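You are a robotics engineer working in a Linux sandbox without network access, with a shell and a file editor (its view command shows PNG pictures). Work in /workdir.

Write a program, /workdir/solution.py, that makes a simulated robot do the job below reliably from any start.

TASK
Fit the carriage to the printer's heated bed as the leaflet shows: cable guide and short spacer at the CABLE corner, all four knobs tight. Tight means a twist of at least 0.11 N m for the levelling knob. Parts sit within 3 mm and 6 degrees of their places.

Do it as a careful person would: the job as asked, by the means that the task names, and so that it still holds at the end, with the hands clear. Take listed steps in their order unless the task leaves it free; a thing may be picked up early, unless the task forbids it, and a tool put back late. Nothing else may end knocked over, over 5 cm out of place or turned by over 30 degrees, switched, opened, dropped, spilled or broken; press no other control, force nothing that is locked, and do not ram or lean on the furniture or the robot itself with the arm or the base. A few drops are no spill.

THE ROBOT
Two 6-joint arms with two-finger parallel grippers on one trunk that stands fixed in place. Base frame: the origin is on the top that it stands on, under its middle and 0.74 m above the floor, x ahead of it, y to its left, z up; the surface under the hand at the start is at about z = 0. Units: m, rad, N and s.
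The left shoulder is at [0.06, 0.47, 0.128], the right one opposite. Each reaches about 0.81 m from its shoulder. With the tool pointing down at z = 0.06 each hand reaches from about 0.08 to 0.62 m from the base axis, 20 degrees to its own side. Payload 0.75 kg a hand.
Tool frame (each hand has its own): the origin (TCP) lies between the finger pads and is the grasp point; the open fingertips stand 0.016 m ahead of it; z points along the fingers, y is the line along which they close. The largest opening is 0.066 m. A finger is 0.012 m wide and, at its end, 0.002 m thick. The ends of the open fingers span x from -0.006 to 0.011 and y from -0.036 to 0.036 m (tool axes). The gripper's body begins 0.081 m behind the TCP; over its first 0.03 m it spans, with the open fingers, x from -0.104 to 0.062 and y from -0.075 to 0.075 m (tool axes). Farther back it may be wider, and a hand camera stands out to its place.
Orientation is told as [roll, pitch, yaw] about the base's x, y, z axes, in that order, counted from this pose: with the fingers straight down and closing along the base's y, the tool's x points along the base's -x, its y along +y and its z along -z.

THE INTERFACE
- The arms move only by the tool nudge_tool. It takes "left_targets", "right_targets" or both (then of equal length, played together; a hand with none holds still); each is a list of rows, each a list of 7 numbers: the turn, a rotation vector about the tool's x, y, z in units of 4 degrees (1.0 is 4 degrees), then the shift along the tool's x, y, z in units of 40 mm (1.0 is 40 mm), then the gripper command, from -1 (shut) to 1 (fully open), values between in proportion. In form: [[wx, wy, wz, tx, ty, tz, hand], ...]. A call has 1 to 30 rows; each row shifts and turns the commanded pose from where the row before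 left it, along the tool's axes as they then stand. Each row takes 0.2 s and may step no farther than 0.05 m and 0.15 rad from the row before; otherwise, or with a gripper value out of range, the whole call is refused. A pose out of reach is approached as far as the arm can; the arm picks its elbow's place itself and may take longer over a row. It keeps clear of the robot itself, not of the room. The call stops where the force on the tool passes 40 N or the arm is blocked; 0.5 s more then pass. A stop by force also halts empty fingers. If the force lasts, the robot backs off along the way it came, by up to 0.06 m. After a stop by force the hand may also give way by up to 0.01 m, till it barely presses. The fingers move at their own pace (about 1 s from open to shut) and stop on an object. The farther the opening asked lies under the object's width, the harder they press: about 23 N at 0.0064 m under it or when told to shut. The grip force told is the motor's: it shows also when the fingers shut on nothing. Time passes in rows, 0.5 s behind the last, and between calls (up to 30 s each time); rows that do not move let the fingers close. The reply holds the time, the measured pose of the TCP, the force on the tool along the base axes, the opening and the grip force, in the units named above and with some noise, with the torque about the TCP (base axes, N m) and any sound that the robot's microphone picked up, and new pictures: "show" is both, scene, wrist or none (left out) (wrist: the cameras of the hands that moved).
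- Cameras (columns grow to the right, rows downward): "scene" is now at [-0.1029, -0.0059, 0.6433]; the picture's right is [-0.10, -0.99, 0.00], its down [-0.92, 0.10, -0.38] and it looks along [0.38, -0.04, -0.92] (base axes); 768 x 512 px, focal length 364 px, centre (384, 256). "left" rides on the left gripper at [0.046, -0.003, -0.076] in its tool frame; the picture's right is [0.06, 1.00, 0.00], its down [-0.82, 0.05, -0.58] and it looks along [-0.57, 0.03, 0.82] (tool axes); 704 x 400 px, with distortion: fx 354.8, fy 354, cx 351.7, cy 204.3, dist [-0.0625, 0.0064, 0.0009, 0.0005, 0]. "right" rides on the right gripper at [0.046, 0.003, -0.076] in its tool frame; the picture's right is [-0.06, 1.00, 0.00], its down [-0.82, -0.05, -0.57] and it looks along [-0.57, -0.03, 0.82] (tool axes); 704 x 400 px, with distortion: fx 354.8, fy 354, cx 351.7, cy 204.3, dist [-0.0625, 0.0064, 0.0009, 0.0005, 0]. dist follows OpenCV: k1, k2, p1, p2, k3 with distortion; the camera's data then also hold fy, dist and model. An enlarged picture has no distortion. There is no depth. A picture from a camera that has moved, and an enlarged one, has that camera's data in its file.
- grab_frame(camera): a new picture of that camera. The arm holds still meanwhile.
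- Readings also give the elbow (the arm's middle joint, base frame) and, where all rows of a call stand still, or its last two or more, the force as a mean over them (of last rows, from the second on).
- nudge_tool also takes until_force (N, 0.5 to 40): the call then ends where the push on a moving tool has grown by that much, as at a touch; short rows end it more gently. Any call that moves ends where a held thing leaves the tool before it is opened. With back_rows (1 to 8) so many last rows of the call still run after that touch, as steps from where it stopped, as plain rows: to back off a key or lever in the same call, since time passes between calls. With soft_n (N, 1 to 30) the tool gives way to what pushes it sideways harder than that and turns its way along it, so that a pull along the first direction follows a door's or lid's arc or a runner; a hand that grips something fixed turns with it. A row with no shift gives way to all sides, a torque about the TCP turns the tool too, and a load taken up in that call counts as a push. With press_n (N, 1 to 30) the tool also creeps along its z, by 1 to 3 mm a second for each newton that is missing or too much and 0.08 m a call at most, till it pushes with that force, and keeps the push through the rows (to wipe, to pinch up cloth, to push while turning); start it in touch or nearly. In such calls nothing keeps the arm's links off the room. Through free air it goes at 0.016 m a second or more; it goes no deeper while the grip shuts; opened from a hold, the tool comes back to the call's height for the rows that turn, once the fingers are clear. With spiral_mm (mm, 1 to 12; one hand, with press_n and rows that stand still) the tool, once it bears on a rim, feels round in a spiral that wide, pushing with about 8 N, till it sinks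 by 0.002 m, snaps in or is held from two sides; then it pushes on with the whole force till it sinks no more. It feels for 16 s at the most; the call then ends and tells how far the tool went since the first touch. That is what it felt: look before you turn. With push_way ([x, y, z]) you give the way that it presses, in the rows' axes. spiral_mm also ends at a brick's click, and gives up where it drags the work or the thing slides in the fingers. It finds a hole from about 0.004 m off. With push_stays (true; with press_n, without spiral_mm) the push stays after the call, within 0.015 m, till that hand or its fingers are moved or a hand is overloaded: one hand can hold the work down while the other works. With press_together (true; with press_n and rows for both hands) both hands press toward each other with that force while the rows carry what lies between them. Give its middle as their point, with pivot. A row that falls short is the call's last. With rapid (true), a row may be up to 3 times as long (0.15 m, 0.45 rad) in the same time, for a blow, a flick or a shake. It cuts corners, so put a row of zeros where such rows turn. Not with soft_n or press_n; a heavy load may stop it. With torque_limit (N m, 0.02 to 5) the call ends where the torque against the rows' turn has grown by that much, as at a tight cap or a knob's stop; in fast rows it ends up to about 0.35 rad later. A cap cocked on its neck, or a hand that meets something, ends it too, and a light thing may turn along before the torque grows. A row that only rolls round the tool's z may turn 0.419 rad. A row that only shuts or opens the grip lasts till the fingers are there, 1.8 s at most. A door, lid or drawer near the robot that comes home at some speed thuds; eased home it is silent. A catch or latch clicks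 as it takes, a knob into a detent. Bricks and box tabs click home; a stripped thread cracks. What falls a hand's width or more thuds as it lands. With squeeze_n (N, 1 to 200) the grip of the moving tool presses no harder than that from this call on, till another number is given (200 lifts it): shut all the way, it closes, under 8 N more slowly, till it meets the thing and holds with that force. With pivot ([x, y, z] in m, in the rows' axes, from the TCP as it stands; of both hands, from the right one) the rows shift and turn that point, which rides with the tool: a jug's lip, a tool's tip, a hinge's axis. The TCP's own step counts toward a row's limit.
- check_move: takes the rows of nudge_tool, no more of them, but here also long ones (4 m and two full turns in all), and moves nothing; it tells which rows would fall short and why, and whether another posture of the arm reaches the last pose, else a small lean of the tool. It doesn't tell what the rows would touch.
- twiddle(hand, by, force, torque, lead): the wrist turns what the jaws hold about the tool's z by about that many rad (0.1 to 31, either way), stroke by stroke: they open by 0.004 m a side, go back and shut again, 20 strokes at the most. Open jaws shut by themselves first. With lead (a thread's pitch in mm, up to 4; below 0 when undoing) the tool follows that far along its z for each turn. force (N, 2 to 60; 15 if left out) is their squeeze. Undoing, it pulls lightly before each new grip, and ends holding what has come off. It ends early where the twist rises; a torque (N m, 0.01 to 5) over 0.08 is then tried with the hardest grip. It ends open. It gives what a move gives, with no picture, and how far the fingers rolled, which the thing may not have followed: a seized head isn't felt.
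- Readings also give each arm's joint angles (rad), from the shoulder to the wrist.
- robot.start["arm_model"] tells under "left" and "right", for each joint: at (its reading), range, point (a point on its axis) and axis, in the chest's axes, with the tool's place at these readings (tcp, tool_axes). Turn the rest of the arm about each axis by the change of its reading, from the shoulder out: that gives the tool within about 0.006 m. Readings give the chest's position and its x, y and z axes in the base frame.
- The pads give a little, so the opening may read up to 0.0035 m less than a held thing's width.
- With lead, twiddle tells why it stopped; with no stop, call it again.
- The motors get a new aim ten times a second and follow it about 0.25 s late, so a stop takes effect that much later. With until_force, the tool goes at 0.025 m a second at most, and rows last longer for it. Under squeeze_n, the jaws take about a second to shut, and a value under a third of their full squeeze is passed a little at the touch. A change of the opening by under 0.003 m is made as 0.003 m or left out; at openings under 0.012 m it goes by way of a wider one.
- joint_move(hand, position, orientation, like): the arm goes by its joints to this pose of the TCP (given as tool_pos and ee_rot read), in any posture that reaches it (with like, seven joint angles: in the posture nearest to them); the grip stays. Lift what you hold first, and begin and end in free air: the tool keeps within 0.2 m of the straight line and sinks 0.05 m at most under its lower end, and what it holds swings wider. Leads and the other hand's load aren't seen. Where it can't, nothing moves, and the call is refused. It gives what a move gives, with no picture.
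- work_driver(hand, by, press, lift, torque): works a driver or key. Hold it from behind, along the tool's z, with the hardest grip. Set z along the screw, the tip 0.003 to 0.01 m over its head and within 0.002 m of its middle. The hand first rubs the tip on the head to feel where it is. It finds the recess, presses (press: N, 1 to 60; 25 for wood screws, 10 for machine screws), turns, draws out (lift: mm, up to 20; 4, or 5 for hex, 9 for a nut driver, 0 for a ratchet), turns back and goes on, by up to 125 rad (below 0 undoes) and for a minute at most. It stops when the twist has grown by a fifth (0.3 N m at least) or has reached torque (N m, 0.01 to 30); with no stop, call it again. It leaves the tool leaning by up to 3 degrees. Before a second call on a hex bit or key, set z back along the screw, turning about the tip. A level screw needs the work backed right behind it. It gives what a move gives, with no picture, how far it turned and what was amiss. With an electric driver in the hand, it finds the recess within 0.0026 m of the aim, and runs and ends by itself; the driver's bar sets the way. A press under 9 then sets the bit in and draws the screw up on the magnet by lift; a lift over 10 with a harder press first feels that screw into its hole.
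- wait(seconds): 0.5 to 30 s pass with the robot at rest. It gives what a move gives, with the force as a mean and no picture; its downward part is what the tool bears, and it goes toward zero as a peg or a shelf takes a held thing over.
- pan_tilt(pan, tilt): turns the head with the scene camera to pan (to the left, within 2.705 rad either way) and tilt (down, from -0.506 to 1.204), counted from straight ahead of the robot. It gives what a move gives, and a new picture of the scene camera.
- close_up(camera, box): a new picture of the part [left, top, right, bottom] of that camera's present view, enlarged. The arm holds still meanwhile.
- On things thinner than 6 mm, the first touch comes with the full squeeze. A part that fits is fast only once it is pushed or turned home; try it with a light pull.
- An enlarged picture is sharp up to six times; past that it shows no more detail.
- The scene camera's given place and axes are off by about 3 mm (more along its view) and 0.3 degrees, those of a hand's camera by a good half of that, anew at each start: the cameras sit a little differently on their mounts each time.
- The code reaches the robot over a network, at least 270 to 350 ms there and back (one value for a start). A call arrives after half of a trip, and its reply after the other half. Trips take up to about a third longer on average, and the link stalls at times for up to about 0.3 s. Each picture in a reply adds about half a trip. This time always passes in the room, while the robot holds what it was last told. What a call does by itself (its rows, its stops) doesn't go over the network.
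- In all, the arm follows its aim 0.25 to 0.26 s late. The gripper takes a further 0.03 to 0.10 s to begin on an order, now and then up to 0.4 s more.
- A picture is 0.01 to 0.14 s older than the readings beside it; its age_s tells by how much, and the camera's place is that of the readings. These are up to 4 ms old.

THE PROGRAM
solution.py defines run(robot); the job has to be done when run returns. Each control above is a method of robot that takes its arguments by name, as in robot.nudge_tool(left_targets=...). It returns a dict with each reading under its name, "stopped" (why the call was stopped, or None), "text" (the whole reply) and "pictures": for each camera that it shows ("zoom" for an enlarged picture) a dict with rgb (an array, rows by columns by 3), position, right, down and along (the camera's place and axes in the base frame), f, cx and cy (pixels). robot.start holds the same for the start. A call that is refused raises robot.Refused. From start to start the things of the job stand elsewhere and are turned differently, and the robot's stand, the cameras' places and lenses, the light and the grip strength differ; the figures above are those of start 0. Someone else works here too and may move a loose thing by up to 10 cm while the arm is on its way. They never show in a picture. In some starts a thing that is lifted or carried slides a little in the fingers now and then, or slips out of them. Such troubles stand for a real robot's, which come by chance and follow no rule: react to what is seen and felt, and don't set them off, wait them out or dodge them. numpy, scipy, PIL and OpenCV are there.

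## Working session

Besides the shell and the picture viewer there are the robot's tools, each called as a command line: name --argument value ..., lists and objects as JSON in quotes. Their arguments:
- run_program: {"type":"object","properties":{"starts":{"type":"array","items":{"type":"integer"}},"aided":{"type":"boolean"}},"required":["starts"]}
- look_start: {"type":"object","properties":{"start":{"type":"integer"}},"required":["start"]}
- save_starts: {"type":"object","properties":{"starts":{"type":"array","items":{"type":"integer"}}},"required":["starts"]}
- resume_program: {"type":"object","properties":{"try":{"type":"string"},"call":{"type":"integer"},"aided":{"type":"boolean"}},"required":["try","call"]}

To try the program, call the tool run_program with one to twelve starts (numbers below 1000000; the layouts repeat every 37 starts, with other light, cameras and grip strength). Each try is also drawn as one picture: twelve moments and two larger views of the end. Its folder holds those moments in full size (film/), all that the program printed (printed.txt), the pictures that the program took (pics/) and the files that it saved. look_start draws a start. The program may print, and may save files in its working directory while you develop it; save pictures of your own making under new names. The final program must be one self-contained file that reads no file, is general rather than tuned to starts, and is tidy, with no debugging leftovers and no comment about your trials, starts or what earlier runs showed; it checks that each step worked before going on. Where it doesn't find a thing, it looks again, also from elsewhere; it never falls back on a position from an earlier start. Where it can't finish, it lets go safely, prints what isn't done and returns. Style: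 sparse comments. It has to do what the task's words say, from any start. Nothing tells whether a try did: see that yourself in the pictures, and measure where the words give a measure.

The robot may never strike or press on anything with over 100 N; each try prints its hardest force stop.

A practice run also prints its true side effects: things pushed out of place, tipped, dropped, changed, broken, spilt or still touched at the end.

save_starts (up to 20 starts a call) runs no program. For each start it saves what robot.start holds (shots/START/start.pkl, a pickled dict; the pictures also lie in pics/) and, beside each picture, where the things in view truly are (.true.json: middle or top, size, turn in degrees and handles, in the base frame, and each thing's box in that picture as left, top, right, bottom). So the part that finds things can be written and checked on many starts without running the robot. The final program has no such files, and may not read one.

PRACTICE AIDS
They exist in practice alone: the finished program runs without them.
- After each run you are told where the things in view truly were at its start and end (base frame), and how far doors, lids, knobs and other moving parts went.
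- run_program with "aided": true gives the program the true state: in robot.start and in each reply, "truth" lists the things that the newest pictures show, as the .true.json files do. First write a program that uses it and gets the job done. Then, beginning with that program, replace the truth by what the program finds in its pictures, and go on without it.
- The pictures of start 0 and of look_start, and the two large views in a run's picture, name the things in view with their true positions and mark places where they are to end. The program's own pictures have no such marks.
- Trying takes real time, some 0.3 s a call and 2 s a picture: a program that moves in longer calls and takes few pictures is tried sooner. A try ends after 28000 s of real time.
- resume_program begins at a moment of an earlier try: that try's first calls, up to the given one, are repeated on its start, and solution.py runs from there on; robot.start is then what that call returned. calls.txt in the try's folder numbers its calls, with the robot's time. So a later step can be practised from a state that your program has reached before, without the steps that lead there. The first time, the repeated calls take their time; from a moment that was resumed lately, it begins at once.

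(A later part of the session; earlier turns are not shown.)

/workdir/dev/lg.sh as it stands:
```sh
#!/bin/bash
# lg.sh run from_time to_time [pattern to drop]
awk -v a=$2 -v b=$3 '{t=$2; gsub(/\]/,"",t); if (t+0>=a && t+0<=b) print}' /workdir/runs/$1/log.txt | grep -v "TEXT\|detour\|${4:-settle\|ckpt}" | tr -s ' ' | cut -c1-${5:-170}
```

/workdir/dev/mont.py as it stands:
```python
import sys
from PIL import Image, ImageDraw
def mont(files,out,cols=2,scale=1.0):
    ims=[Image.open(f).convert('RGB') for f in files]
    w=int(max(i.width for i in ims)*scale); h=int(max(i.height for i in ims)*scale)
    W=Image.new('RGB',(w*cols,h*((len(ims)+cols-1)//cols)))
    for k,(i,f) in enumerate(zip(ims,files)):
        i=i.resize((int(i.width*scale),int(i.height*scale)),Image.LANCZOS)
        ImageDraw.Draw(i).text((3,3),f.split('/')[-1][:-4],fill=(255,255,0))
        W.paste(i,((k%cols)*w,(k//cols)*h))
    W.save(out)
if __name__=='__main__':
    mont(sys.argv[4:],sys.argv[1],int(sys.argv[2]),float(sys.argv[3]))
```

run_program --starts '[125,74,39,77,45,47,86,50,53,54,56,58]' --aided false

```text
start 125: the program ran to its end; ended at 2009 s after 973 calls; force stops 0; side effects: none; picture: runs/025_start125/film.png
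truly, at the start (base frame, m): heated bed middle [0.324, -0.086, 0.019], turned 169.0 degrees; cable guide middle [0.42, 0.264, 0.016], turned -25.0 degrees; short spacer middle [0.313, 0.243, 0.015], turned 52.0 degrees; long spacer middle [0.333, 0.193, 0.017], turned -90.0 degrees; long spacer middle [0.329, 0.153, 0.017], turned -2.0 degrees; long spacer middle [0.334, 0.089, 0.017], turned -90.0 degrees; bed carriage middle [0.353, -0.38, 0.018], turned -84.0 degrees; levelling knob middle [0.268, 0.245, 0.015], turned -90.0 degrees; levelling knob middle [0.076, 0.118, 0.007], turned 63.0 degrees; levelling knob middle [0.158, 0.076, 0.007], turned -168.0 degrees; levelling knob middle [0.41, 0.175, 0.015], turned 18.0 degrees; spacer board middle [0.333, 0.17, 0.006], turned -90.0 degrees; leaflet middle [0.582, -0.138, 0.133], turned -87.0 degrees; carriage board middle [0.319, -0.349, 0.004], turned -93.0 degrees
truly, at the end (base frame, m): heated bed middle [0.299, -0.09, 0.019], turned 168.0 degrees; cable guide middle [0.354, -0.194, 0.01], turned 167.0 degrees; short spacer middle [0.358, -0.178, 0.015], turned 31.0 degrees; long spacer middle [0.21, -0.148, 0.013], turned -110.0 degrees; bed carriage middle [0.299, -0.089, 0.032], turned -12.0 degrees; levelling knob middle [0.388, -0.032, 0.033], turned 115.0 degrees; levelling knob middle [0.211, -0.148, 0.033], turned -137.0 degrees; levelling knob middle [0.241, -0.001, 0.033], turned 180.0 degrees; levelling knob middle [0.358, -0.179, 0.033], turned -128.0 degrees; carriage board middle [0.319, -0.349, 0.004], turned -93.0 degrees; spacer board middle [0.333, 0.17, 0.006], turned -90.0 degrees; model kit box middle [0.62, -0.53, 0.035], turned -96.0 degrees
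[529] Looking again: the long spacer is not where it was seen.
[2009] undone []

start 74: the program ran to its end; ended at 1431 s after 681 calls; force stops 2, the hardest at 40 N; side effects: none; picture: runs/025_start74/film.png
truly, at the start (base frame, m): heated bed middle [0.213, 0.011, 0.019], turned -85.0 degrees; cable guide middle [0.324, 0.37, 0.015], turned 154.0 degrees; short spacer middle [0.227, 0.368, 0.015], turned 112.0 degrees; long spacer middle [0.234, 0.304, 0.017], turned -79.0 degrees; long spacer middle [0.243, 0.215, 0.017], turned -1.0 degrees; long spacer middle [0.22, 0.185, 0.017], turned -92.0 degrees; bed carriage middle [0.225, -0.272, 0.018], turned 85.0 degrees; levelling knob middle [0.161, 0.343, 0.015], turned -92.0 degrees; levelling knob middle [0.118, 0.269, 0.013], turned 28.0 degrees; levelling knob middle [0.167, 0.17, 0.015], turned 112.0 degrees; levelling knob middle [0.301, 0.21, 0.015], turned 15.0 degrees; model kit box middle [0.52, -0.43, 0.035], turned -96.0 degrees; spacer board middle [0.223, 0.266, 0.006], turned -92.0 degrees; carriage board middle [0.235, -0.231, 0.004], turned -87.0 degrees; leaflet middle [0.485, -0.055, 0.133], turned -99.0 degrees
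truly, at the end (base frame, m): heated bed middle [0.212, 0.01, 0.019], turned -85.0 degrees; cable guide middle [0.296, 0.092, 0.01], turned -85.0 degrees; short spacer middle [0.28, 0.091, 0.016], turned -11.0 degrees; long spacer middle [0.13, 0.079, 0.014], turned -71.0 degrees; long spacer middle [0.292, -0.059, 0.014], turned 114.0 degrees; long spacer middle [0.143, -0.07, 0.014], turned -166.0 degrees; bed carriage middle [0.231, 0.012, 0.023], turned 94.0 degrees; levelling knob middle [0.161, 0.343, 0.015], turned -92.0 degrees; levelling knob middle [0.118, 0.269, 0.013], turned 28.0 degrees; levelling knob middle [0.167, 0.17, 0.015], turned 112.0 degrees; levelling knob middle [0.302, 0.21, 0.015], turned 15.0 degrees; spacer board middle [0.223, 0.266, 0.006], turned -92.0 degrees; model kit box middle [0.52, -0.43, 0.035], turned -96.0 degrees; carriage board middle [0.235, -0.231, 0.004], turned -87.0 degrees
[493] Looking again: the right arm is blocked on its way.
[512] Looking again: the carriage is not in the fingers.
[550] Looking again: the carriage is not where it was seen.
[590] Looking again: the carriage is not where it was seen.
[691] Looking again: the carriage is not where it was seen.
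[791] Looking again: the carriage is not where it was seen.
[901] Looking again: the carriage is not where it was seen.
[1004] Looking again: the carriage is not where it was seen.
[1112] Looking again: the carriage is not where it was seen.
[1211] Looking again: the carriage is not where it was seen.
[1321] Looking again: the carriage is not where it was seen.
[1420] Looking again: the carriage is not where it was seen.
[1431] undone ['fit a carriage', 'fit a knob', 'fit a knob', 'fit a knob', 'fit a knob']

start 39: the program ran to its end; ended at 1597 s after 800 calls; force stops 0; side effects: none; picture: runs/025_start39/film.png
truly, at the start (base frame, m): heated bed middle [0.244, -0.032, 0.019], turned -91.0 degrees; cable guide middle [0.293, 0.285, 0.018], turned -90.0 degrees; short spacer middle [0.192, 0.289, 0.015], turned 121.0 degrees; long spacer middle [0.23, 0.238, 0.017], turned -90.0 degrees; long spacer middle [0.203, 0.191, 0.017], turned -180.0 degrees; long spacer middle [0.231, 0.151, 0.017], turned 22.0 degrees; bed carriage middle [0.228, -0.269, 0.018], turned -103.0 degrees; levelling knob middle [0.047, 0.199, 0.007], turned 163.0 degrees; levelling knob middle [0.151, 0.229, 0.015], turned 145.0 degrees; levelling knob middle [0.164, 0.129, 0.015], turned -111.0 degrees; levelling knob middle [0.31, 0.202, 0.015], turned 36.0 degrees; leaflet middle [0.496, -0.073, 0.133], turned -96.0 degrees; carriage board middle [0.228, -0.269, 0.004], turned -103.0 degrees; spacer board middle [0.23, 0.215, 0.006], turned -90.0 degrees
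truly, at the end (base frame, m): heated bed middle [0.235, -0.028, 0.019], turned -92.0 degrees; cable guide middle [0.328, 0.044, 0.01], turned -92.0 degrees; long spacer middle [0.308, -0.105, 0.013], turned 47.0 degrees; bed carriage middle [0.234, -0.027, 0.032], turned -92.0 degrees; levelling knob middle [0.307, -0.105, 0.033], turned 168.0 degrees; levelling knob middle [0.163, 0.05, 0.033], turned 115.0 degrees; levelling knob middle [0.312, 0.045, 0.033], turned 149.0 degrees; levelling knob middle [0.158, -0.1, 0.033], turned -93.0 degrees; carriage board middle [0.228, -0.269, 0.004], turned -103.0 degrees; model kit box middle [0.52, -0.48, 0.035], turned -96.0 degrees; spacer board middle [0.23, 0.215, 0.006], turned -90.0 degrees
[1597] undone []

start 77: the program ran to its end; ended at 1527 s after 777 calls; force stops 1, the hardest at 40 N; side effects: none; picture: runs/025_start77/film.png
truly, at the start (base frame, m): heated bed middle [0.243, 0.022, 0.019], turned -93.0 degrees; cable guide middle [0.299, 0.342, 0.018], turned -95.0 degrees; short spacer middle [0.236, 0.353, 0.015], turned -95.0 degrees; long spacer middle [0.21, 0.309, 0.017], turned 105.0 degrees; long spacer middle [0.241, 0.243, 0.017], turned -50.0 degrees; long spacer middle [0.255, 0.168, 0.017], turned -28.0 degrees; bed carriage middle [0.225, -0.296, 0.018], turned 120.0 degrees; levelling knob middle [-0.021, 0.223, 0.007], turned 43.0 degrees; levelling knob middle [0.076, 0.229, 0.007], turned 101.0 degrees; levelling knob middle [0.173, 0.205, 0.015], turned -71.0 degrees; levelling knob middle [0.288, 0.209, 0.015], turned -95.0 degrees; model kit box middle [0.52, -0.43, 0.035], turned -96.0 degrees; spacer board middle [0.23, 0.278, 0.006], turned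 -95.0 degrees; carriage board middle [0.212, -0.266, 0.004], turned -86.0 degrees; leaflet middle [0.483, -0.061, 0.133], turned -91.0 degrees
truly, at the end (base frame, m): heated bed middle [0.234, 0.024, 0.019], turned -93.0 degrees; long spacer middle [0.304, -0.055, 0.013], turned -6.0 degrees; long spacer middle [0.154, -0.047, 0.013], turned -103.0 degrees; bed carriage middle [0.233, 0.025, 0.032], turned 87.0 degrees; levelling knob middle [0.304, -0.055, 0.033], turned 85.0 degrees; levelling knob middle [0.163, 0.103, 0.033], turned 90.0 degrees; levelling knob middle [0.313, 0.094, 0.033], turned 166.0 degrees; levelling knob middle [0.155, -0.047, 0.033], turned 141.0 degrees; spacer board middle [0.23, 0.278, 0.006], turned -95.0 degrees; carriage board middle [0.212, -0.266, 0.004], turned -86.0 degrees; model kit box middle [0.52, -0.43, 0.035], turned -96.0 degrees
[1526] undone []

start 45: the program ran to its end; ended at 1481 s after 741 calls; force stops 0; side effects: none; picture: runs/025_start45/film.png
truly, at the start (base frame, m): heated bed middle [0.231, 0.005, 0.019], turned -93.0 degrees; cable guide middle [0.303, 0.352, 0.018], turned -154.0 degrees; short spacer middle [0.23, 0.34, 0.015], turned -90.0 degrees; long spacer middle [0.276, 0.279, 0.017], turned 129.0 degrees; long spacer middle [0.211, 0.228, 0.017], turned -145.0 degrees; long spacer middle [0.253, 0.142, 0.009], turned -71.0 degrees; bed carriage middle [0.194, -0.277, 0.018], turned -20.0 degrees; levelling knob middle [0.165, 0.34, 0.015], turned -90.0 degrees; levelling knob middle [0.122, 0.277, 0.012], turned 26.0 degrees; levelling knob middle [0.165, 0.19, 0.015], turned -90.0 degrees; levelling knob middle [0.292, 0.22, 0.015], turned -90.0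 degrees; model kit box middle [0.52, -0.43, 0.035], turned -96.0 degrees; carriage board middle [0.229, -0.254, 0.004], turned -107.0 degrees; spacer board middle [0.23, 0.265, 0.006], turned -90.0 degrees
truly, at the end (base frame, m): heated bed middle [0.224, 0.004, 0.019], turned -94.0 degrees; long spacer middle [0.295, -0.075, 0.013], turned -126.0 degrees; bed carriage middle [0.224, 0.005, 0.032], turned -94.0 degrees; levelling knob middle [0.154, 0.084, 0.033], turned -111.0 degrees; levelling knob middle [0.295, -0.075, 0.033], turned 119.0 degrees; levelling knob middle [0.145, -0.066, 0.033], turned 155.0 degrees; levelling knob middle [0.304, 0.075, 0.033], turned 119.0 degrees; spacer board middle [0.227, 0.261, 0.006], turned -90.0 degrees; carriage board middle [0.229, -0.254, 0.004], turned -107.0 degrees; model kit box middle [0.52, -0.43, 0.035], turned -96.0 degrees
[1481] undone []

start 47: the program ran to its end; ended at 1747 s after 858 calls; force stops 1, the hardest at 40 N; side effects: none; picture: runs/025_start47/film.png
truly, at the start (base frame, m): heated bed middle [0.309, -0.084, 0.019], turned 1.0 degrees; cable guide middle [0.394, 0.235, 0.018], turned -90.0 degrees; short spacer middle [0.33, 0.24, 0.015], turned -90.0 degrees; long spacer middle [0.33, 0.188, 0.017], turned -90.0 degrees; long spacer middle [0.33, 0.136, 0.017], turned -90.0 degrees; long spacer middle [0.356, 0.058, 0.017], turned -72.0 degrees; bed carriage middle [0.304, -0.367, 0.018], turned 9.0 degrees; levelling knob middle [0.24, 0.247, 0.015], turned 44.0 degrees; levelling knob middle [0.111, 0.168, 0.007], turned -94.0 degrees; levelling knob middle [0.238, 0.091, 0.015], turned 45.0 degrees; levelling knob middle [0.428, 0.145, 0.015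], turned 120.0 degrees; spacer board middle [0.33, 0.165, 0.006], turned -90.0 degrees; leaflet middle [0.613, -0.093, 0.133], turned -94.0 degrees; carriage board middle [0.338, -0.331, 0.004], turned -103.0 degrees
truly, at the end (base frame, m): heated bed middle [0.298, -0.089, 0.019], turned 1.0 degrees; cable guide middle [0.221, 0.0, 0.01], turned 1.0 degrees; long spacer middle [0.375, -0.162, 0.013], turned -77.0 degrees; long spacer middle [0.225, -0.165, 0.013], turned -160.0 degrees; long spacer middle [0.371, -0.012, 0.013], turned -90.0 degrees; bed carriage middle [0.297, -0.089, 0.032], turned 1.0 degrees; levelling knob middle [0.371, -0.012, 0.033], turned -12.0 degrees; levelling knob middle [0.225, -0.166, 0.033], turned -138.0 degrees; levelling knob middle [0.375, -0.162, 0.033], turned -87.0 degrees; levelling knob middle [0.221, -0.016, 0.033], turned 57.0 degrees; carriage board middle [0.338, -0.331, 0.004], turned -103.0 degrees; spacer board middle [0.33, 0.164, 0.006], turned -90.0 degrees; model kit box middle [0.62, -0.53, 0.035], turned -96.0 degrees
[1746] undone []

start 86: the program ran to its end; ended at 1590 s after 788 calls; force stops 3, the hardest at 42 N; side effects: none; picture: runs/025_start86/film.png
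truly, at the start (base frame, m): heated bed middle [0.222, 0.016, 0.019], turned -84.0 degrees; cable guide middle [0.294, 0.335, 0.018], turned -90.0 degrees; short spacer middle [0.234, 0.323, 0.015], turned -97.0 degrees; long spacer middle [0.23, 0.288, 0.017], turned -90.0 degrees; long spacer middle [0.23, 0.25, 0.017], turned -118.0 degrees; long spacer middle [0.23, 0.184, 0.017], turned -90.0 degrees; bed carriage middle [0.215, -0.251, 0.018], turned -49.0 degrees; levelling knob middle [-0.007, 0.223, 0.007], turned 115.0 degrees; levelling knob middle [0.1, 0.271, 0.007], turned 77.0 degrees; levelling knob middle [0.172, 0.17, 0.015], turned 54.0 degrees; levelling knob middle [0.292, 0.22, 0.015], turned -90.0 degrees; model kit box middle [0.52, -0.43, 0.035], turned -96.0 degrees; spacer board middle [0.23, 0.265, 0.006], turned -90.0 degrees; carriage board middle [0.219, -0.21, 0.004], turned -91.0 degrees; leaflet middle [0.484, -0.07, 0.133], turned -91.0 degrees
truly, at the end (base frame, m): heated bed middle [0.213, 0.019, 0.019], turned -86.0 degrees; long spacer middle [0.293, -0.05, 0.013], turned -46.0 degrees; bed carriage middle [0.213, 0.02, 0.032], turned -86.0 degrees; levelling knob middle [0.293, -0.051, 0.033], turned 149.0 degrees; levelling knob middle [0.133, 0.089, 0.033], turned 75.0 degrees; levelling knob middle [0.143, -0.061, 0.033], turned -61.0 degrees; levelling knob middle [0.283, 0.099, 0.033], turned 125.0 degrees; spacer board middle [0.229, 0.264, 0.006], turned -90.0 degrees; model kit box middle [0.52, -0.43, 0.035], turned -96.0 degrees; carriage board middle [0.219, -0.21, 0.004], turned -91.0 degrees
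[1590] undone []

start 50: the program ran to its end; ended at 1612 s after 775 calls; force stops 1, the hardest at 40 N; side effects: none; picture: runs/025_start50/film.png
truly, at the start (base frame, m): heated bed middle [0.226, 0.023, 0.019], turned -90.0 degrees; cable guide middle [0.284, 0.317, 0.018], turned 116.0 degrees; short spacer middle [0.208, 0.358, 0.015], turned -152.0 degrees; long spacer middle [0.23, 0.288, 0.017], turned -90.0 degrees; long spacer middle [0.23, 0.236, 0.017], turned -90.0 degrees; long spacer middle [0.231, 0.156, 0.017], turned 140.0 degrees; bed carriage middle [0.246, -0.196, 0.018], turned 95.0 degrees; levelling knob middle [-0.001, 0.315, 0.007], turned 100.0 degrees; levelling knob middle [0.165, 0.265, 0.015], turned -90.0 degrees; levelling knob middle [0.032, 0.18, 0.007], turned 110.0 degrees; levelling knob middle [0.292, 0.22, 0.015], turned -90.0 degrees; model kit box middle [0.52, -0.43, 0.035], turned -96.0 degrees; spacer board middle [0.23, 0.265, 0.006], turned -90.0 degrees; carriage board middle [0.224, -0.206, 0.004], turned -94.0 degrees; leaflet middle [0.475, 0.013, 0.133], turned -96.0 degrees
truly, at the end (base frame, m): heated bed middle [0.218, 0.025, 0.019], turned -90.0 degrees; long spacer middle [0.293, -0.05, 0.013], turned -65.0 degrees; bed carriage middle [0.218, 0.026, 0.032], turned 90.0 degrees; levelling knob middle [0.144, 0.1, 0.033], turned 100.0 degrees; levelling knob middle [0.143, -0.05, 0.033], turned 154.0 degrees; levelling knob middle [0.293, -0.05, 0.033], turned 102.0 degrees; levelling knob middle [0.294, 0.1, 0.033], turned 137.0 degrees; spacer board middle [0.23, 0.265, 0.006], turned -90.0 degrees; model kit box middle [0.52, -0.43, 0.035], turned -96.0 degrees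; carriage board middle [0.224, -0.206, 0.004], turned -94.0 degrees
[1612] undone []

start 53: the program ran to its end; ended at 1890 s after 971 calls; force stops 0; side effects: none; picture: runs/025_start53/film.png
truly, at the start (base frame, m): heated bed middle [0.275, -0.03, 0.019], turned -90.0 degrees; cable guide middle [0.38, 0.253, 0.015], turned 134.0 degrees; short spacer middle [0.255, 0.302, 0.015], turned 70.0 degrees; long spacer middle [0.281, 0.217, 0.017], turned 15.0 degrees; long spacer middle [0.296, 0.186, 0.017], turned 179.0 degrees; long spacer middle [0.271, 0.095, 0.009], turned 175.0 degrees; bed carriage middle [0.283, -0.242, 0.018], turned -173.0 degrees; levelling knob middle [0.066, 0.22, 0.007], turned 19.0 degrees; levelling knob middle [0.089, 0.146, 0.007], turned 165.0 degrees; levelling knob middle [0.215, 0.14, 0.015], turned -90.0 degrees; levelling knob middle [0.342, 0.17, 0.015], turned -90.0 degrees; leaflet middle [0.5, -0.104, 0.133], turned -91.0 degrees; carriage board middle [0.28, -0.265, 0.004], turned -90.0 degrees; spacer board middle [0.28, 0.215, 0.006], turned -90.0 degrees
truly, at the end (base frame, m): heated bed middle [0.254, -0.03, 0.019], turned -94.0 degrees; cable guide middle [0.351, 0.038, 0.01], turned -95.0 degrees; bed carriage middle [0.254, -0.029, 0.032], turned 86.0 degrees; levelling knob middle [0.323, -0.11, 0.033], turned 44.0 degrees; levelling knob middle [0.185, 0.051, 0.033], turned 153.0 degrees; levelling knob middle [0.173, -0.099, 0.033], turned 174.0 degrees; levelling knob middle [0.335, 0.039, 0.033], turned 114.0 degrees; carriage board middle [0.28, -0.265, 0.004], turned -90.0 degrees; spacer board middle [0.279, 0.214, 0.006], turned -90.0 degrees; model kit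 box middle [0.57, -0.48, 0.035], turned -96.0 degrees
[136] Looking again: the short spacer is not where it was seen.
[1890] undone []

start 54: the program ran to its end; ended at 1607 s after 799 calls; force stops 0; side effects: none; picture: runs/025_start54/film.png
truly, at the start (base frame, m): heated bed middle [0.22, -0.023, 0.019], turned -85.0 degrees; cable guide middle [0.303, 0.267, 0.018], turned 127.0 degrees; short spacer middle [0.269, 0.318, 0.015], turned -57.0 degrees; long spacer middle [0.23, 0.238, 0.017], turned -90.0 degrees; long spacer middle [0.236, 0.194, 0.017], turned 110.0 degrees; long spacer middle [0.205, 0.113, 0.017], turned -87.0 degrees; bed carriage middle [0.194, -0.294, 0.018], turned 135.0 degrees; levelling knob middle [0.165, 0.29, 0.015], turned -90.0 degrees; levelling knob middle [0.036, 0.211, 0.007], turned 11.0 degrees; levelling knob middle [0.021, 0.13, 0.007], turned -87.0 degrees; levelling knob middle [0.292, 0.17, 0.015], turned -90.0 degrees; leaflet middle [0.512, -0.109, 0.133], turned -91.0 degrees; spacer board middle [0.23, 0.215, 0.006], turned -90.0 degrees; carriage board middle [0.223, -0.269, 0.004], turned -82.0 degrees
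truly, at the end (base frame, m): heated bed middle [0.211, -0.021, 0.019], turned -86.0 degrees; cable guide middle [0.296, 0.06, 0.01], turned -86.0 degrees; bed carriage middle [0.21, -0.02, 0.032], turned 94.0 degrees; levelling knob middle [0.141, -0.101, 0.033], turned -179.0 degrees; levelling knob middle [0.131, 0.049, 0.033], turned 0.0 degrees; levelling knob middle [0.291, -0.091, 0.033], turned 151.0 degrees; levelling knob middle [0.28, 0.059, 0.033], turned 135.0 degrees; carriage board middle [0.223, -0.269, 0.004], turned -82.0 degrees; model kit box middle [0.52, -0.48, 0.035], turned -96.0 degrees; spacer board middle [0.23, 0.215, 0.006], turned -90.0 degrees
[1607] undone []

start 56: the program ran to its end; ended at 1567 s after 750 calls; force stops 0; side effects: none; picture: runs/025_start56/film.png
truly, at the start (base frame, m): heated bed middle [0.218, 0.005, 0.019], turned -1.0 degrees; cable guide middle [0.259, 0.377, 0.014], turned -151.0 degrees; short spacer middle [0.222, 0.335, 0.015], turned -86.0 degrees; long spacer middle [0.226, 0.283, 0.017], turned -86.0 degrees; long spacer middle [0.229, 0.231, 0.017], turned -86.0 degrees; long spacer middle [0.233, 0.179, 0.017], turned -86.0 degrees; bed carriage middle [0.236, -0.267, 0.018], turned 133.0 degrees; levelling knob middle [0.071, 0.232, 0.007], turned -139.0 degrees; levelling knob middle [0.175, 0.254, 0.015], turned -78.0 degrees; levelling knob middle [0.179, 0.163, 0.015], turned 12.0 degrees; levelling knob middle [0.292, 0.219, 0.015], turned -86.0 degrees; model kit box middle [0.52, -0.43, 0.035], turned -96.0 degrees; spacer board middle [0.227, 0.26, 0.006], turned -86.0 degrees; carriage board middle [0.218, -0.265, 0.004], turned -62.0 degrees; leaflet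 middle [0.491, 0.124, 0.133], turned -87.0 degrees
truly, at the end (base frame, m): heated bed middle [0.209, 0.0, 0.019], turned -1.0 degrees; cable guide middle [0.134, 0.092, 0.01], turned 1.0 degrees; long spacer middle [0.133, -0.074, 0.013], turned 167.0 degrees; long spacer middle [0.283, -0.076, 0.013], turned -56.0 degrees; bed carriage middle [0.208, -0.001, 0.032], turned 179.0 degrees; levelling knob middle [0.285, 0.074, 0.033], turned 135.0 degrees; levelling knob middle [0.133, -0.074, 0.033], turned 171.0 degrees; levelling knob middle [0.135, 0.076, 0.033], turned -20.0 degrees; levelling knob middle [0.283, -0.076, 0.033], turned 11.0 degrees; carriage board middle [0.218, -0.265, 0.004], turned -62.0 degrees; spacer board middle [0.227, 0.26, 0.006], turned -86.0 degrees; model kit box middle [0.52, -0.43, 0.035], turned -96.0 degrees; leaflet middle [0.491, 0.124, 0.133], turned -87.0 degrees
[1567] undone []

start 58: the program ran to its end; ended at 1768 s after 850 calls; force stops 2, the hardest at 57 N; side effects: none; picture: runs/025_start58/film.png
truly, at the start (base frame, m): heated bed middle [0.256, -0.016, 0.019], turned -92.0 degrees; cable guide middle [0.367, 0.293, 0.016], turned -26.0 degrees; short spacer middle [0.28, 0.29, 0.015], turned -90.0 degrees; long spacer middle [0.292, 0.254, 0.017], turned 46.0 degrees; long spacer middle [0.28, 0.186, 0.017], turned -90.0 degrees; long spacer middle [0.248, 0.159, 0.017], turned 5.0 degrees; bed carriage middle [0.269, -0.336, 0.018], turned -41.0 degrees; levelling knob middle [0.174, 0.295, 0.013], turned -93.0 degrees; levelling knob middle [0.199, 0.236, 0.015], turned 165.0 degrees; levelling knob middle [0.083, 0.146, 0.007], turned 133.0 degrees; levelling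 knob middle [0.329, 0.196, 0.015], turned -33.0 degrees; leaflet middle [0.547, -0.114, 0.133], turned -95.0 degrees; spacer board middle [0.28, 0.215, 0.006], turned -90.0 degrees; carriage board middle [0.242, -0.297, 0.004], turned -78.0 degrees
truly, at the end (base frame, m): heated bed middle [0.248, -0.016, 0.019], turned -93.0 degrees; cable guide middle [0.342, 0.053, 0.01], turned -94.0 degrees; bed carriage middle [0.247, -0.016, 0.032], turned -93.0 degrees; levelling knob middle [0.319, -0.095, 0.033], turned -119.0 degrees; levelling knob middle [0.169, -0.087, 0.033], turned 126.0 degrees; levelling knob middle [0.177, 0.063, 0.033], turned 128.0 degrees; levelling knob middle [0.327, 0.055, 0.033], turned -28.0 degrees; carriage board middle [0.242, -0.297, 0.004], turned -78.0 degrees; spacer board middle [0.28, 0.215, 0.006], turned -90.0 degrees; model kit box middle [0.57, -0.48, 0.035], turned -96.0 degrees
[653] Looking again: the knob is not where it was seen.
[936] Looking again: the fingers don't get round the knob.
[1768] undone []
```

```bash
cd /workdir && sh dev/lg.sh 025_start74 440 700 'settle\|slide\|snug' 220 | head -70; ls runs/025_start74/ov | awk -F_ '$1>225 && $1<330' | tr '\n' ' '
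```

```text
[248 442] entry long spacer short 0.6 at [-0.23 -0.44 0.56 -3.61 0.39 1.77]
[252 448] sight bed 1 1 [0.91 0.89 0.99 0. 0. ] moved [ 0.14 -0.25 -0.18] [0.18 0.41 0.08]
[253 448] placed long spacer 0.78 off [-0.68 -0.16 0.98] [ 0.08 0.04 -0.24]
[254 451] ckpt 5 False call 254
[257 459] spot carriage 1.05 [ 225.24 -277.23 7.94] tilt 0.4 moved [-5.83 -2.04 -0.06]
[257 459] carriage by right cost 1.11 lean 0.00 direct True
[263 471] spot carriage 0.94 [ 225.17 -277.12 7.12] tilt 0.4 moved [-0.07 0.11 -0.79]
[263 471] pick miss [ 0.61 0.93 18.87]
[267 477] gripped 0.0174 held [ 2.08 0. 15.64] tilt 0.3
[269 479] sight held 0.88 moved [ 0.33 -0.11 7.59] [-0.22 -0.03 -0.01] width 0.0175
[272 487] sight held 0.88 moved [-0. 0.03 -0.02] [-0.06 -0.05 -0.03] width 0.0174
[273 487] sight bed 1 1 [0.89 0.75 0.77 0.33 0. ] moved [ 2.6 -3.05 -0.69] [ 0.01 0.54 -0.05]
[274 490] STOPPED stopped in row 3 (right hand): the held thing left the tool; the commanded pose is now the measured one :: lead [ 7.91 -51.73 10.73 -3.78 -14.91 11.21]
[276 493] TROUBLE the right arm is blocked on its way
[282 505] bed [ 0.21 0.01 0.01 0. -0.01 -1.49] [0.97 0.89 0.55 0. 0. ]
[283 505] carriage at [-0.06 0. 0.02] 0.35
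[285 505] knob at [0.17 0.17 0.02] 1.05
[285 505] knob at [0.31 0.21 0.02] 1.06
[285 505] knob at [0.12 0.27 0.02] 1.04
[285 505] knob at [0.17 0.35 0.02] 1.05
[285 505] rest inf of 9 None
[286 512] TROUBLE the carriage is not in the fingers
[292 520] bed [ 0.21 0.01 0.01 0. -0.01 -1.49] [0.97 0.89 0.56 0. 0. ]
[293 520] carriage at [-0.06 0. 0.02] 0.37
[295 520] knob at [0.17 0.17 0.02] 1.06
[295 520] knob at [0.31 0.21 0.02] 1.06
[295 520] knob at [0.12 0.27 0.02] 1.01
[295 520] knob at [0.17 0.35 0.02] 1.05
[297 525] carriage at [-0.06 0. 0.02] 0.37
[298 525] carriage at [ 0.17 -0.06 0.02] 0.35
[298 525] carriage at [0.2 0.07 0.03] 0.24
[299 525] carriage at [-0.09 0. 0.02] 0.38
[300 525] carriage at [0.28 0.06 0.02] 0.35
[300 525] carriage at [0.21 0.07 0.03] 0.29
[301 525] carriage at [0.28 0.04 0.02] 0.27
[301 525] carriage at [0.21 0.05 0.03] 0.37
[302 525] carriage at [0.28 0.04 0.02] 0.27
[302 525] carriage at [0.22 0.06 0.03] 0.33
[304 525] carriage at [0.21 0.07 0.03] 0.33
[306 539] carriage at [0.24 0.06 0.02] 0.43
[308 545] carriage at [0.24 0.02 0.03] 0.89
[310 550] TROUBLE the carriage is not where it was seen
[315 560] bed [ 0.21 0.01 0.01 0. -0.01 -1.49] [0.97 0.89 0.55 0. 0. ]
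[316 560] carriage at [-0.06 0. 0.02] 0.36
[318 560] knob at [0.17 0.17 0.02] 1.06
[318 560] knob at [0.31 0.21 0.02] 1.06
[318 560] knob at [0.12 0.27 0.02] 1.02
[318 560] knob at [0.17 0.35 0.02] 1.05
[320 565] carriage at [-0.06 0. 0.02] 0.36
[321 565] carriage at [ 0.17 -0.06 0.02] 0.35
[321 565] carriage at [0.2 0.07 0.03] 0.28
[322 565] carriage at [-0.09 0. 0.02] 0.39
[323 565] carriage at [ 0.17 -0.06 0.02] 0.36
[323 565] carriage at [0.21 0.07 0.03] 0.30
[324 565] carriage at [0.28 0.04 0.02] 0.28
[324 565] carriage at [0.21 0.05 0.03] 0.38
[325 565] carriage at [0.28 0.04 0.02] 0.29
[325 565] carriage at [0.22 0.06 0.03] 0.32
[327 565] carriage at [0.21 0.07 0.03] 0.32
[329 578] carriage at [0.24 0.06 0.02] 0.45
[331 584] carriage at [0.24 0.02 0.03] 0.88
[333 590] TROUBLE the carriage is not where it was seen
[338 599] bed [ 0.21 0.01 0.01 0. -0.01 -1.49] [0.97 0.89 0.54 0. 0. ]
[339 599] carriage at [-0.06 0. 0.02] 0.35
[341 599] knob at [0.17 0.17 0.02] 1.06
[341 599] knob at [0.31 0.21 0.02] 1.06
[341 599] knob at [0.12 0.27 0.02] 1.03
[341 599] knob at [0.17 0.35 0.02] 1.06
[343 604] carriage at [-0.06 0. 0.02] 0.38
[344 604] carriage at [ 0.17 -0.06 0.02] 0.34
0228_held.jpg 0231_held.jpg 0232_bed.jpg 0235_held.jpg 0236_bed.jpg 0252_bed.jpg 0253_placed.jpg 0257_spot.jpg 0263_spot.jpg 0269_held.jpg 0272_held.jpg 0273_bed.jpg 0310_lost0.43.jpg 
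```

View /workdir/runs/025_start74/film.png

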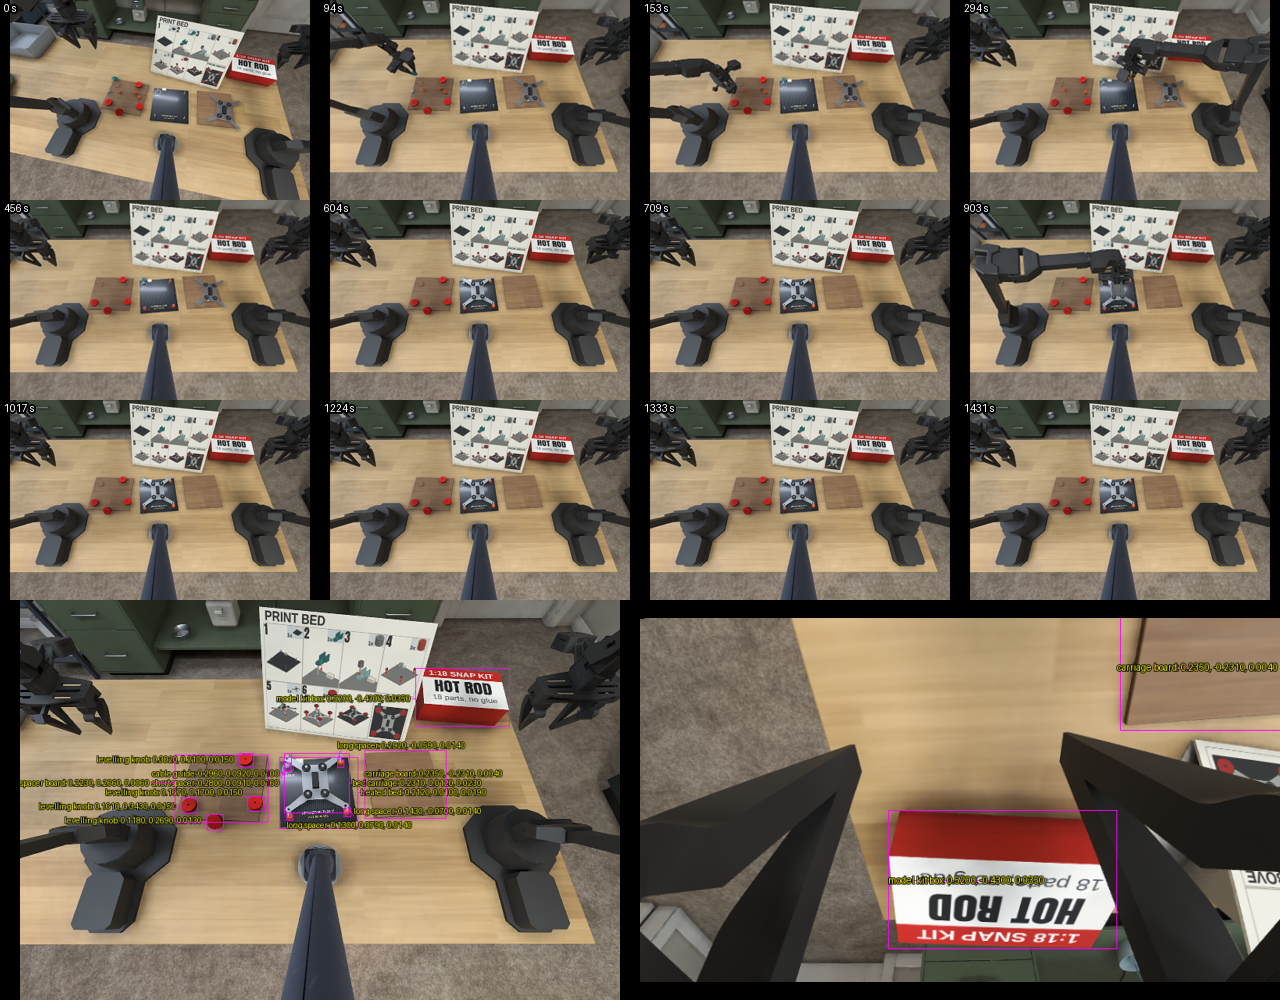

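```bash
cd /workdir && ls runs/025_start74/pics | awk -F_ '$1>=270 && $1<=311' | grep png | tr '\n' ' '; cat src/c_view.py
```

```text
272_zoom.png 273_left.png 290_left.png 291_zoom.png 296_zoom.png 302_zoom.png 308_zoom.png 
# ---------------------------------------------------------------- pictures

class View:
    """A picture with its camera; points are given in the camera's axes."""

    def __init__(self, picture):
        self.rgb = cv2.GaussianBlur(np.asarray(picture["rgb"], np.float32), (0, 0), 0.7)
        axes = np.array([picture["right"], picture["down"], picture["along"]]).T
        self.pose = pose(picture["position"], turn(turn_of(axes)))
        self.f = np.array([picture["f"], picture.get("fy", picture["f"])])
        self.c = np.array([picture["cx"], picture["cy"]]) - 0.5
        self.k = np.array(picture.get("dist", np.zeros(5)), float)
        self.size = np.array(self.rgb.shape[1::-1])
        self.free = np.zeros(self.rgb.shape[:2], np.uint8)
        self.free[2:-2, 2:-2] = 1
        self.layers = {}

    def layer(self, measure):
        if measure not in self.layers:
            self.layers[measure] = np.asarray(measure(*cv2.split(self.rgb)), np.float32)
        return self.layers[measure]

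    def pixel(self, X):
        x = X[..., :2] / np.maximum(X[..., 2:], 0.005)
        r2 = np.minimum((x ** 2).sum(-1, keepdims=True), 2.5)
        a, b, k = x[..., :1], x[..., 1:], self.k
        skew = np.concatenate([2 * k[2] * a * b + k[3] * (r2 + 2 * a * a), k[2] * (r2 + 2 * b * b) + 2 * k[3] * a * b], -1)
        return (x * (1 + k[0] * r2 + k[1] * r2 * r2) + skew) * self.f + self.c

    def ground(self, uv, z):
        """Where the rays through these pixels meet the level z, in the base frame."""
        uv = np.asarray(uv, float)
        X = np.concatenate([(uv - self.c) / self.f, np.ones_like(uv[..., :1])], -1)
        for _ in range(6):
            X[..., :2] += (uv - self.pixel(X)) / self.f
        ray = X @ self.pose[:3, :3].T
        return self.pose[:3, 3] + ray * (z - self.pose[2, 3]) / np.minimum(ray[..., 2:], -0.05)

    def cover(self, T, shape, margin=0):
        """The pixels that a shape at T takes up."""
        mask = np.zeros_like(self.free)
        for corners in shape.corners:
            uv = np.clip(self.pixel(at(T, corners)), -2e4, 2e4)
            cv2.fillConvexPoly(mask, cv2.convexHull(np.round(uv).astype(np.int32)), 1)
        return cv2.dilate(mask, np.ones((2 * margin + 1,) * 2, np.uint8)) > 0

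    def hide(self, T, shape, margin=7):
        self.free = self.free & ~self.cover(T, shape, margin)


def sample(image, uv):
    flat = uv.reshape(len(uv), -1, 2).astype(np.float32)
    found = cv2.remap(image, flat[..., 0], flat[..., 1], cv2.INTER_LINEAR, borderMode=cv2.BORDER_REPLICATE)
    return found.reshape(uv.shape[:-1] + image.shape[2:])


def ramp(value, low, high):
    return np.clip((value - low) / (high - low), 0, 1)


def light(r, g, b):
    return np.log((r + g + b) / 3 + 15)


def slope(r, g, b):
    image = cv2.GaussianBlur(light(r, g, b), (0, 0), 1.2)
    return np.dstack([cv2.Sobel(image, cv2.CV_32F, 1, 0), cv2.Sobel(image, cv2.CV_32F, 0, 1)]) / 8


def colour(r, g, b):
    return np.dstack([r, g, b]) / 100


def cool(r, g, b):
    """1 on grey, blue or black things, 0 on wood."""
    return ramp((r - b) / (r + g + b + 60), 0.10, -0.015)


def steel(r, g, b):
    return cool(r, g, b) * ramp(b / np.median(b), 0.6, 0.9)


def teal(r, g, b):
    return ramp((g - r) / (r + g + 25), 0.06, 0.19)


def reddish(r, g, b):
    return ramp((r - g) / (r + g + 25), 0.12, 0.30)


# ---------------------------------------------------------------- fitting shapes to pictures

PLAY = [0.0005, 0.0005, 0.003]  # of the carriage on its screws, in x, y and yaw


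def across(view, T, points, tangents, outward):
    """Edge points that lie in the picture, with their pixels, outward normals and pixels per metre."""
    X = at(T, points)
    uv = view.pixel(X)
    along = unit(view.pixel(at(T, points + tangents * 1e-4)) - uv)
    normal = np.c_[along[:, 1], -along[:, 0]]
    scale = ((view.pixel(at(T, points + outward * 1e-4)) - uv) * normal).sum(1) * 1e4
    keep = (X[:, 2] > 0.03) & (norm(X[:, :2]) < 1.45 * X[:, 2]) & ((uv > 0) & (uv < view.size - 1)).all(1)
    keep[keep] = view.free[uv[keep, 1].astype(int), uv[keep, 0].astype(int)] > 0
    return points[keep], uv[keep], (normal * np.where(scale < 0, -1, 1)[:, None])[keep], abs(scale[keep])


def profiles(view, image, uv, normal, offsets, spread):
    line = uv[:, None] + normal[:, None] * offsets[..., None]
    side = np.c_[-normal[:, 1], normal[:, 0]][:, None] * spread
    return sum(sample(image, line + k * side) for k in (-1, 0, 1)) / 3, sample(view.free, line)


def find_edges(view, T, edges, measure, reach, width, least, ridge=False, innermost=False):
    """Rows of (point, normal, pixel found, weight) for steps down, ridges or, in colour, any steps."""
    points, uv, normal, _ = across(view, T, *edges)
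    if not len(points):
        return np.zeros((0, 8))
    step = max(0.5, width / 4)
    half, span = round(width / step), int(reach / step) + 1
    values, free = profiles(view, view.layer(measure), uv, normal, np.arange(-span - half, span + half + 1) * step, 1.5)
    x = np.linspace(-2.2, 2.2, 2 * half + 1)
    kernel = (1 - 2 * x * x) * np.exp(-x * x) if ridge else -x * np.exp(-x * x / 2)
    kernel -= kernel.mean()
    windows = np.lib.stride_tricks.sliding_window_view
    answer = windows(values, len(x), axis=1) @ (kernel / kernel[kernel > 0].sum())
    answer = (norm(answer) if answer.ndim == 3 else answer) * windows(free, len(x), axis=1).min(2)
    peaks = answer[:, 1:-1] * (answer[:, 1:-1] >= answer[:, :-2]) * (answer[:, 1:-1] > answer[:, 2:])
    if innermost:
        i = (peaks > np.maximum(least, 0.3 * peaks.max(1, keepdims=True))).argmax(1)
    else:
        i = (peaks / (1 + (np.arange(1 - span, span) / span) ** 2)).argmax(1)
    left, top, right = (answer[np.arange(len(i)), i + k] for k in range(3))
    shift = (i + 1 - span + 0.5 * (left - right) / np.minimum(left - 2 * top + right, -1e-9)) * step
    good = (top >= np.maximum(left, right)) & (np.minimum(left, right) > 0) & (top > least)
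    return np.c_[points, normal, uv + normal * np.where(good, shift, 0)[:, None], good * np.minimum(top / least / 2, 1)]


def misses(view, T, rows):
    return ((rows[:, 5:7] - view.pixel(at(T, rows[:, :3]))) * rows[:, 3:5]).sum(1)


def agreement(view, T, rows, pixels):
    """The share of the edge points that were found where the pose puts them."""
    return ((abs(misses(view, T, rows)) < pixels) & (rows[:, 7] > 0)).sum() / (len(rows) + 5)


def adjust(view, T, rows, noise, guess, doubt, pivot, loose=0):
    """Robust pose from edge rows, held toward a guess that may be off by doubt (m, rad, and m in height if less) about the pivot.

    The last rows, as many as loose, belong to a part with some play in the plane and are shifted by it."""
    stiff = np.diag(1 / np.r_[np.repeat(doubt[:2], 3), PLAY] ** 2)
    for height in doubt[2:]:
        stiff[:3, :3] += np.outer(guess[:3, 2], guess[:3, 2]) / height ** 2
    about, play = pose(pivot), np.zeros(3)
    flat = np.stack(np.broadcast_arrays(EX, EY, np.cross(EZ, rows[:, :3])), 2)
    flat[:len(rows) - loose] = 0
    for _ in range(3):
        X = at(T, rows[:, :3])
        uv = view.pixel(X)
        slope = np.stack([((view.pixel(X + e * 1e-5) - uv) * rows[:, 3:5]).sum(1) * 1e5 for e in np.eye(3)], 1)
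        J = np.c_[slope, np.cross(X - pivot, slope), np.einsum("ij,ijk->ik", slope @ T[:3, :3], flat)]
        miss = ((rows[:, 5:7] - uv) * rows[:, 3:5]).sum(1)
        weight = rows[:, 7] / (noise * (1 + (miss / noise) ** 2)) ** 2
        off = np.r_[twist_of(inv(about) @ T @ inv(guess) @ about), play]
        change = np.linalg.solve(J.T @ (J * weight[:, None]) + stiff, J.T @ (weight * miss) - stiff @ off)
        T, play = nudged(about, change[:6]) @ inv(about) @ T, play + change[6:]
        rows[:, :3] += flat @ change[6:]
    return T


def fit_part(view, kind, guess, reach, doubt, tinted=True):
    """Pose of a part in the camera's axes, sought within reach (m) of the guess, and how well it agrees."""
    T, pivot = guess, at(guess, kind.face.middle)
    scale = view.f[0] / pivot[2]
    finest = max(3, 0.5 * MM * scale)
    for span in [s for s in reach * scale * 0.62 ** np.arange(8) if s > finest] + [finest, finest]:
        *edges, outline = kind.face.seen_from(inv(T)[:3, 3])
        rim = [e[outline] for e in edges]
        coarse = span > 1.7 * finest
        if kind.face is not kind.shape:
            rows = find_edges(view, T, rim, colour, span, 2.5, 0.07, innermost=True)
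        elif tinted:
            rows = find_edges(view, T, rim, kind.tint, span, max(3, span / 3), 0.2)
        else:
            rows = find_edges(view, T, edges, colour, span, max(3, span / 4), 0.07)
        if not coarse:
            rows[:, 7] *= 0.15 if kind.face is kind.shape else 1
            fine = find_edges(view, T, edges, colour, span, 2.5, 0.05)
            rows = np.vstack([rows, fine])
        T = adjust(view, T, rows, span / 3, guess, doubt, pivot)
    return T, agreement(view, T, fine, finest * 0.5)


def overlap(view, kind, T):
    """How well the part's colour fills its outline, and only that."""
    inside = view.cover(T, kind.shape)
    near = view.cover(T, kind.shape, round(4 * MM * view.f[0] / T[2, 3])) & (view.free > 0)
    tint = view.layer(kind.tint)[near]
    return tint[inside[near]].sum() / (np.maximum(tint, inside[near]).sum() + 1)


def likeness(view, kind, T, shifts):
    """How much the picture's edges run like those of the part at T, for each of these shifts."""
    points, _, normal, _ = across(view, T, *kind.face.seen_from(inv(T)[:3, 3])[:3])
    if len(points) < 40:
        return np.zeros(len(shifts))
    uv = view.pixel(at(T, points) + shifts[:, None])
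    found = sample(view.layer(slope), uv)
    strength = norm(found) ** 2
    return (sample(view.free, uv) * (2 * (found * normal).sum(-1) ** 2 - strength) / (strength + 0.007 ** 2)).mean(1)
```

```bash
cd /workdir && ls runs/025_start74/pics | grep png | tr '\n' ' ' | cut -c1-1500; cp runs/025_start74/film/*604* /tmp/ 2>/dev/null; ls runs/025_start74/film; python3 dev/mont.py /tmp/m.png 2 0.9 runs/025_start74/ov/0272_held.jpg runs/025_start74/ov/0273_bed.jpg runs/025_start74/ov/0310_lost0.43.jpg runs/025_start74/ov/0333_lost*.jpg
```

```text
000_left.png 000_right.png 000_scene.png 006_scene.png 007_zoom.png 008_zoom.png 009_zoom.png 010_zoom.png 011_right.png 014_right.png 016_right.png 019_right.png 024_left.png 027_left.png 029_left.png 032_left.png 037_zoom.png 044_zoom.png 046_zoom.png 054_zoom.png 058_zoom.png 059_left.png 063_zoom.png 064_left.png 066_zoom.png 067_left.png 085_left.png 086_zoom.png 089_zoom.png 094_zoom.png 101_zoom.png 105_zoom.png 106_left.png 109_zoom.png 110_left.png 127_left.png 128_zoom.png 131_zoom.png 137_zoom.png 144_zoom.png 148_zoom.png 149_left.png 165_zoom.png 171_zoom.png 179_zoom.png 182_zoom.png 183_right.png 187_zoom.png 188_right.png 205_right.png 206_zoom.png 212_zoom.png 217_zoom.png 224_zoom.png 227_zoom.png 228_left.png 231_zoom.png 232_left.png 247_left.png 248_zoom.png 252_zoom.png 257_zoom.png 265_zoom.png 268_zoom.png 269_left.png 272_zoom.png 273_left.png 290_left.png 291_zoom.png 296_zoom.png 302_zoom.png 308_zoom.png 312_zoom.png 313_right.png 321_scene.png 322_zoom.png 323_zoom.png 324_zoom.png 325_zoom.png 331_scene.png 332_zoom.png 333_zoom.png 334_zoom.png 335_zoom.png 336_scene.png 337_zoom.png 338_zoom.png 339_zoom.png 340_zoom.png 341_zoom.png 342_zoom.png 343_zoom.png 344_zoom.png 346_left.png 348_left.png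 350_zoom.png 355_scene.png 356_zoom.png 357_zoom.png 358_zoom.png 359_zoom.png 360_scene.png 361_zoom.png 362_zoom.png 363_zoom.png 364_zoom.png 365_zoom.png 366_zoom.png 367_zoom.png 368_zoom.png 370_left.png 372_left.png 374_zoom.png 379_scene.png 3
00_0s.png
01_94s.png
02_153s.png
03_294s.png
04_456s.png
05_604s.png
06_709s.png
07_903s.png
08_1017s.png
09_1224s.png
10_1333s.png
11_1431s.png
```

```bash
cd /workdir && sed -n '272,276p;281,284p' runs/025_start74/calls.txt | tr '\n' ';'; P=runs/025_start74/pics; python3 dev/mont.py /tmp/m2.png 2 0.85 $P/338_zoom.png $P/348_left.png $P/346_left.png $P/339_zoom.png
```

```text
272 487.1 s close_up;273 487.6 s grab_frame;274 489.9 s nudge_tool;275 490.9 s joint_move;276 493.3 s nudge_tool;281 505.3 s pan_tilt;282 506.3 s close_up;283 507.1 s close_up;284 508.1 s close_up;
```

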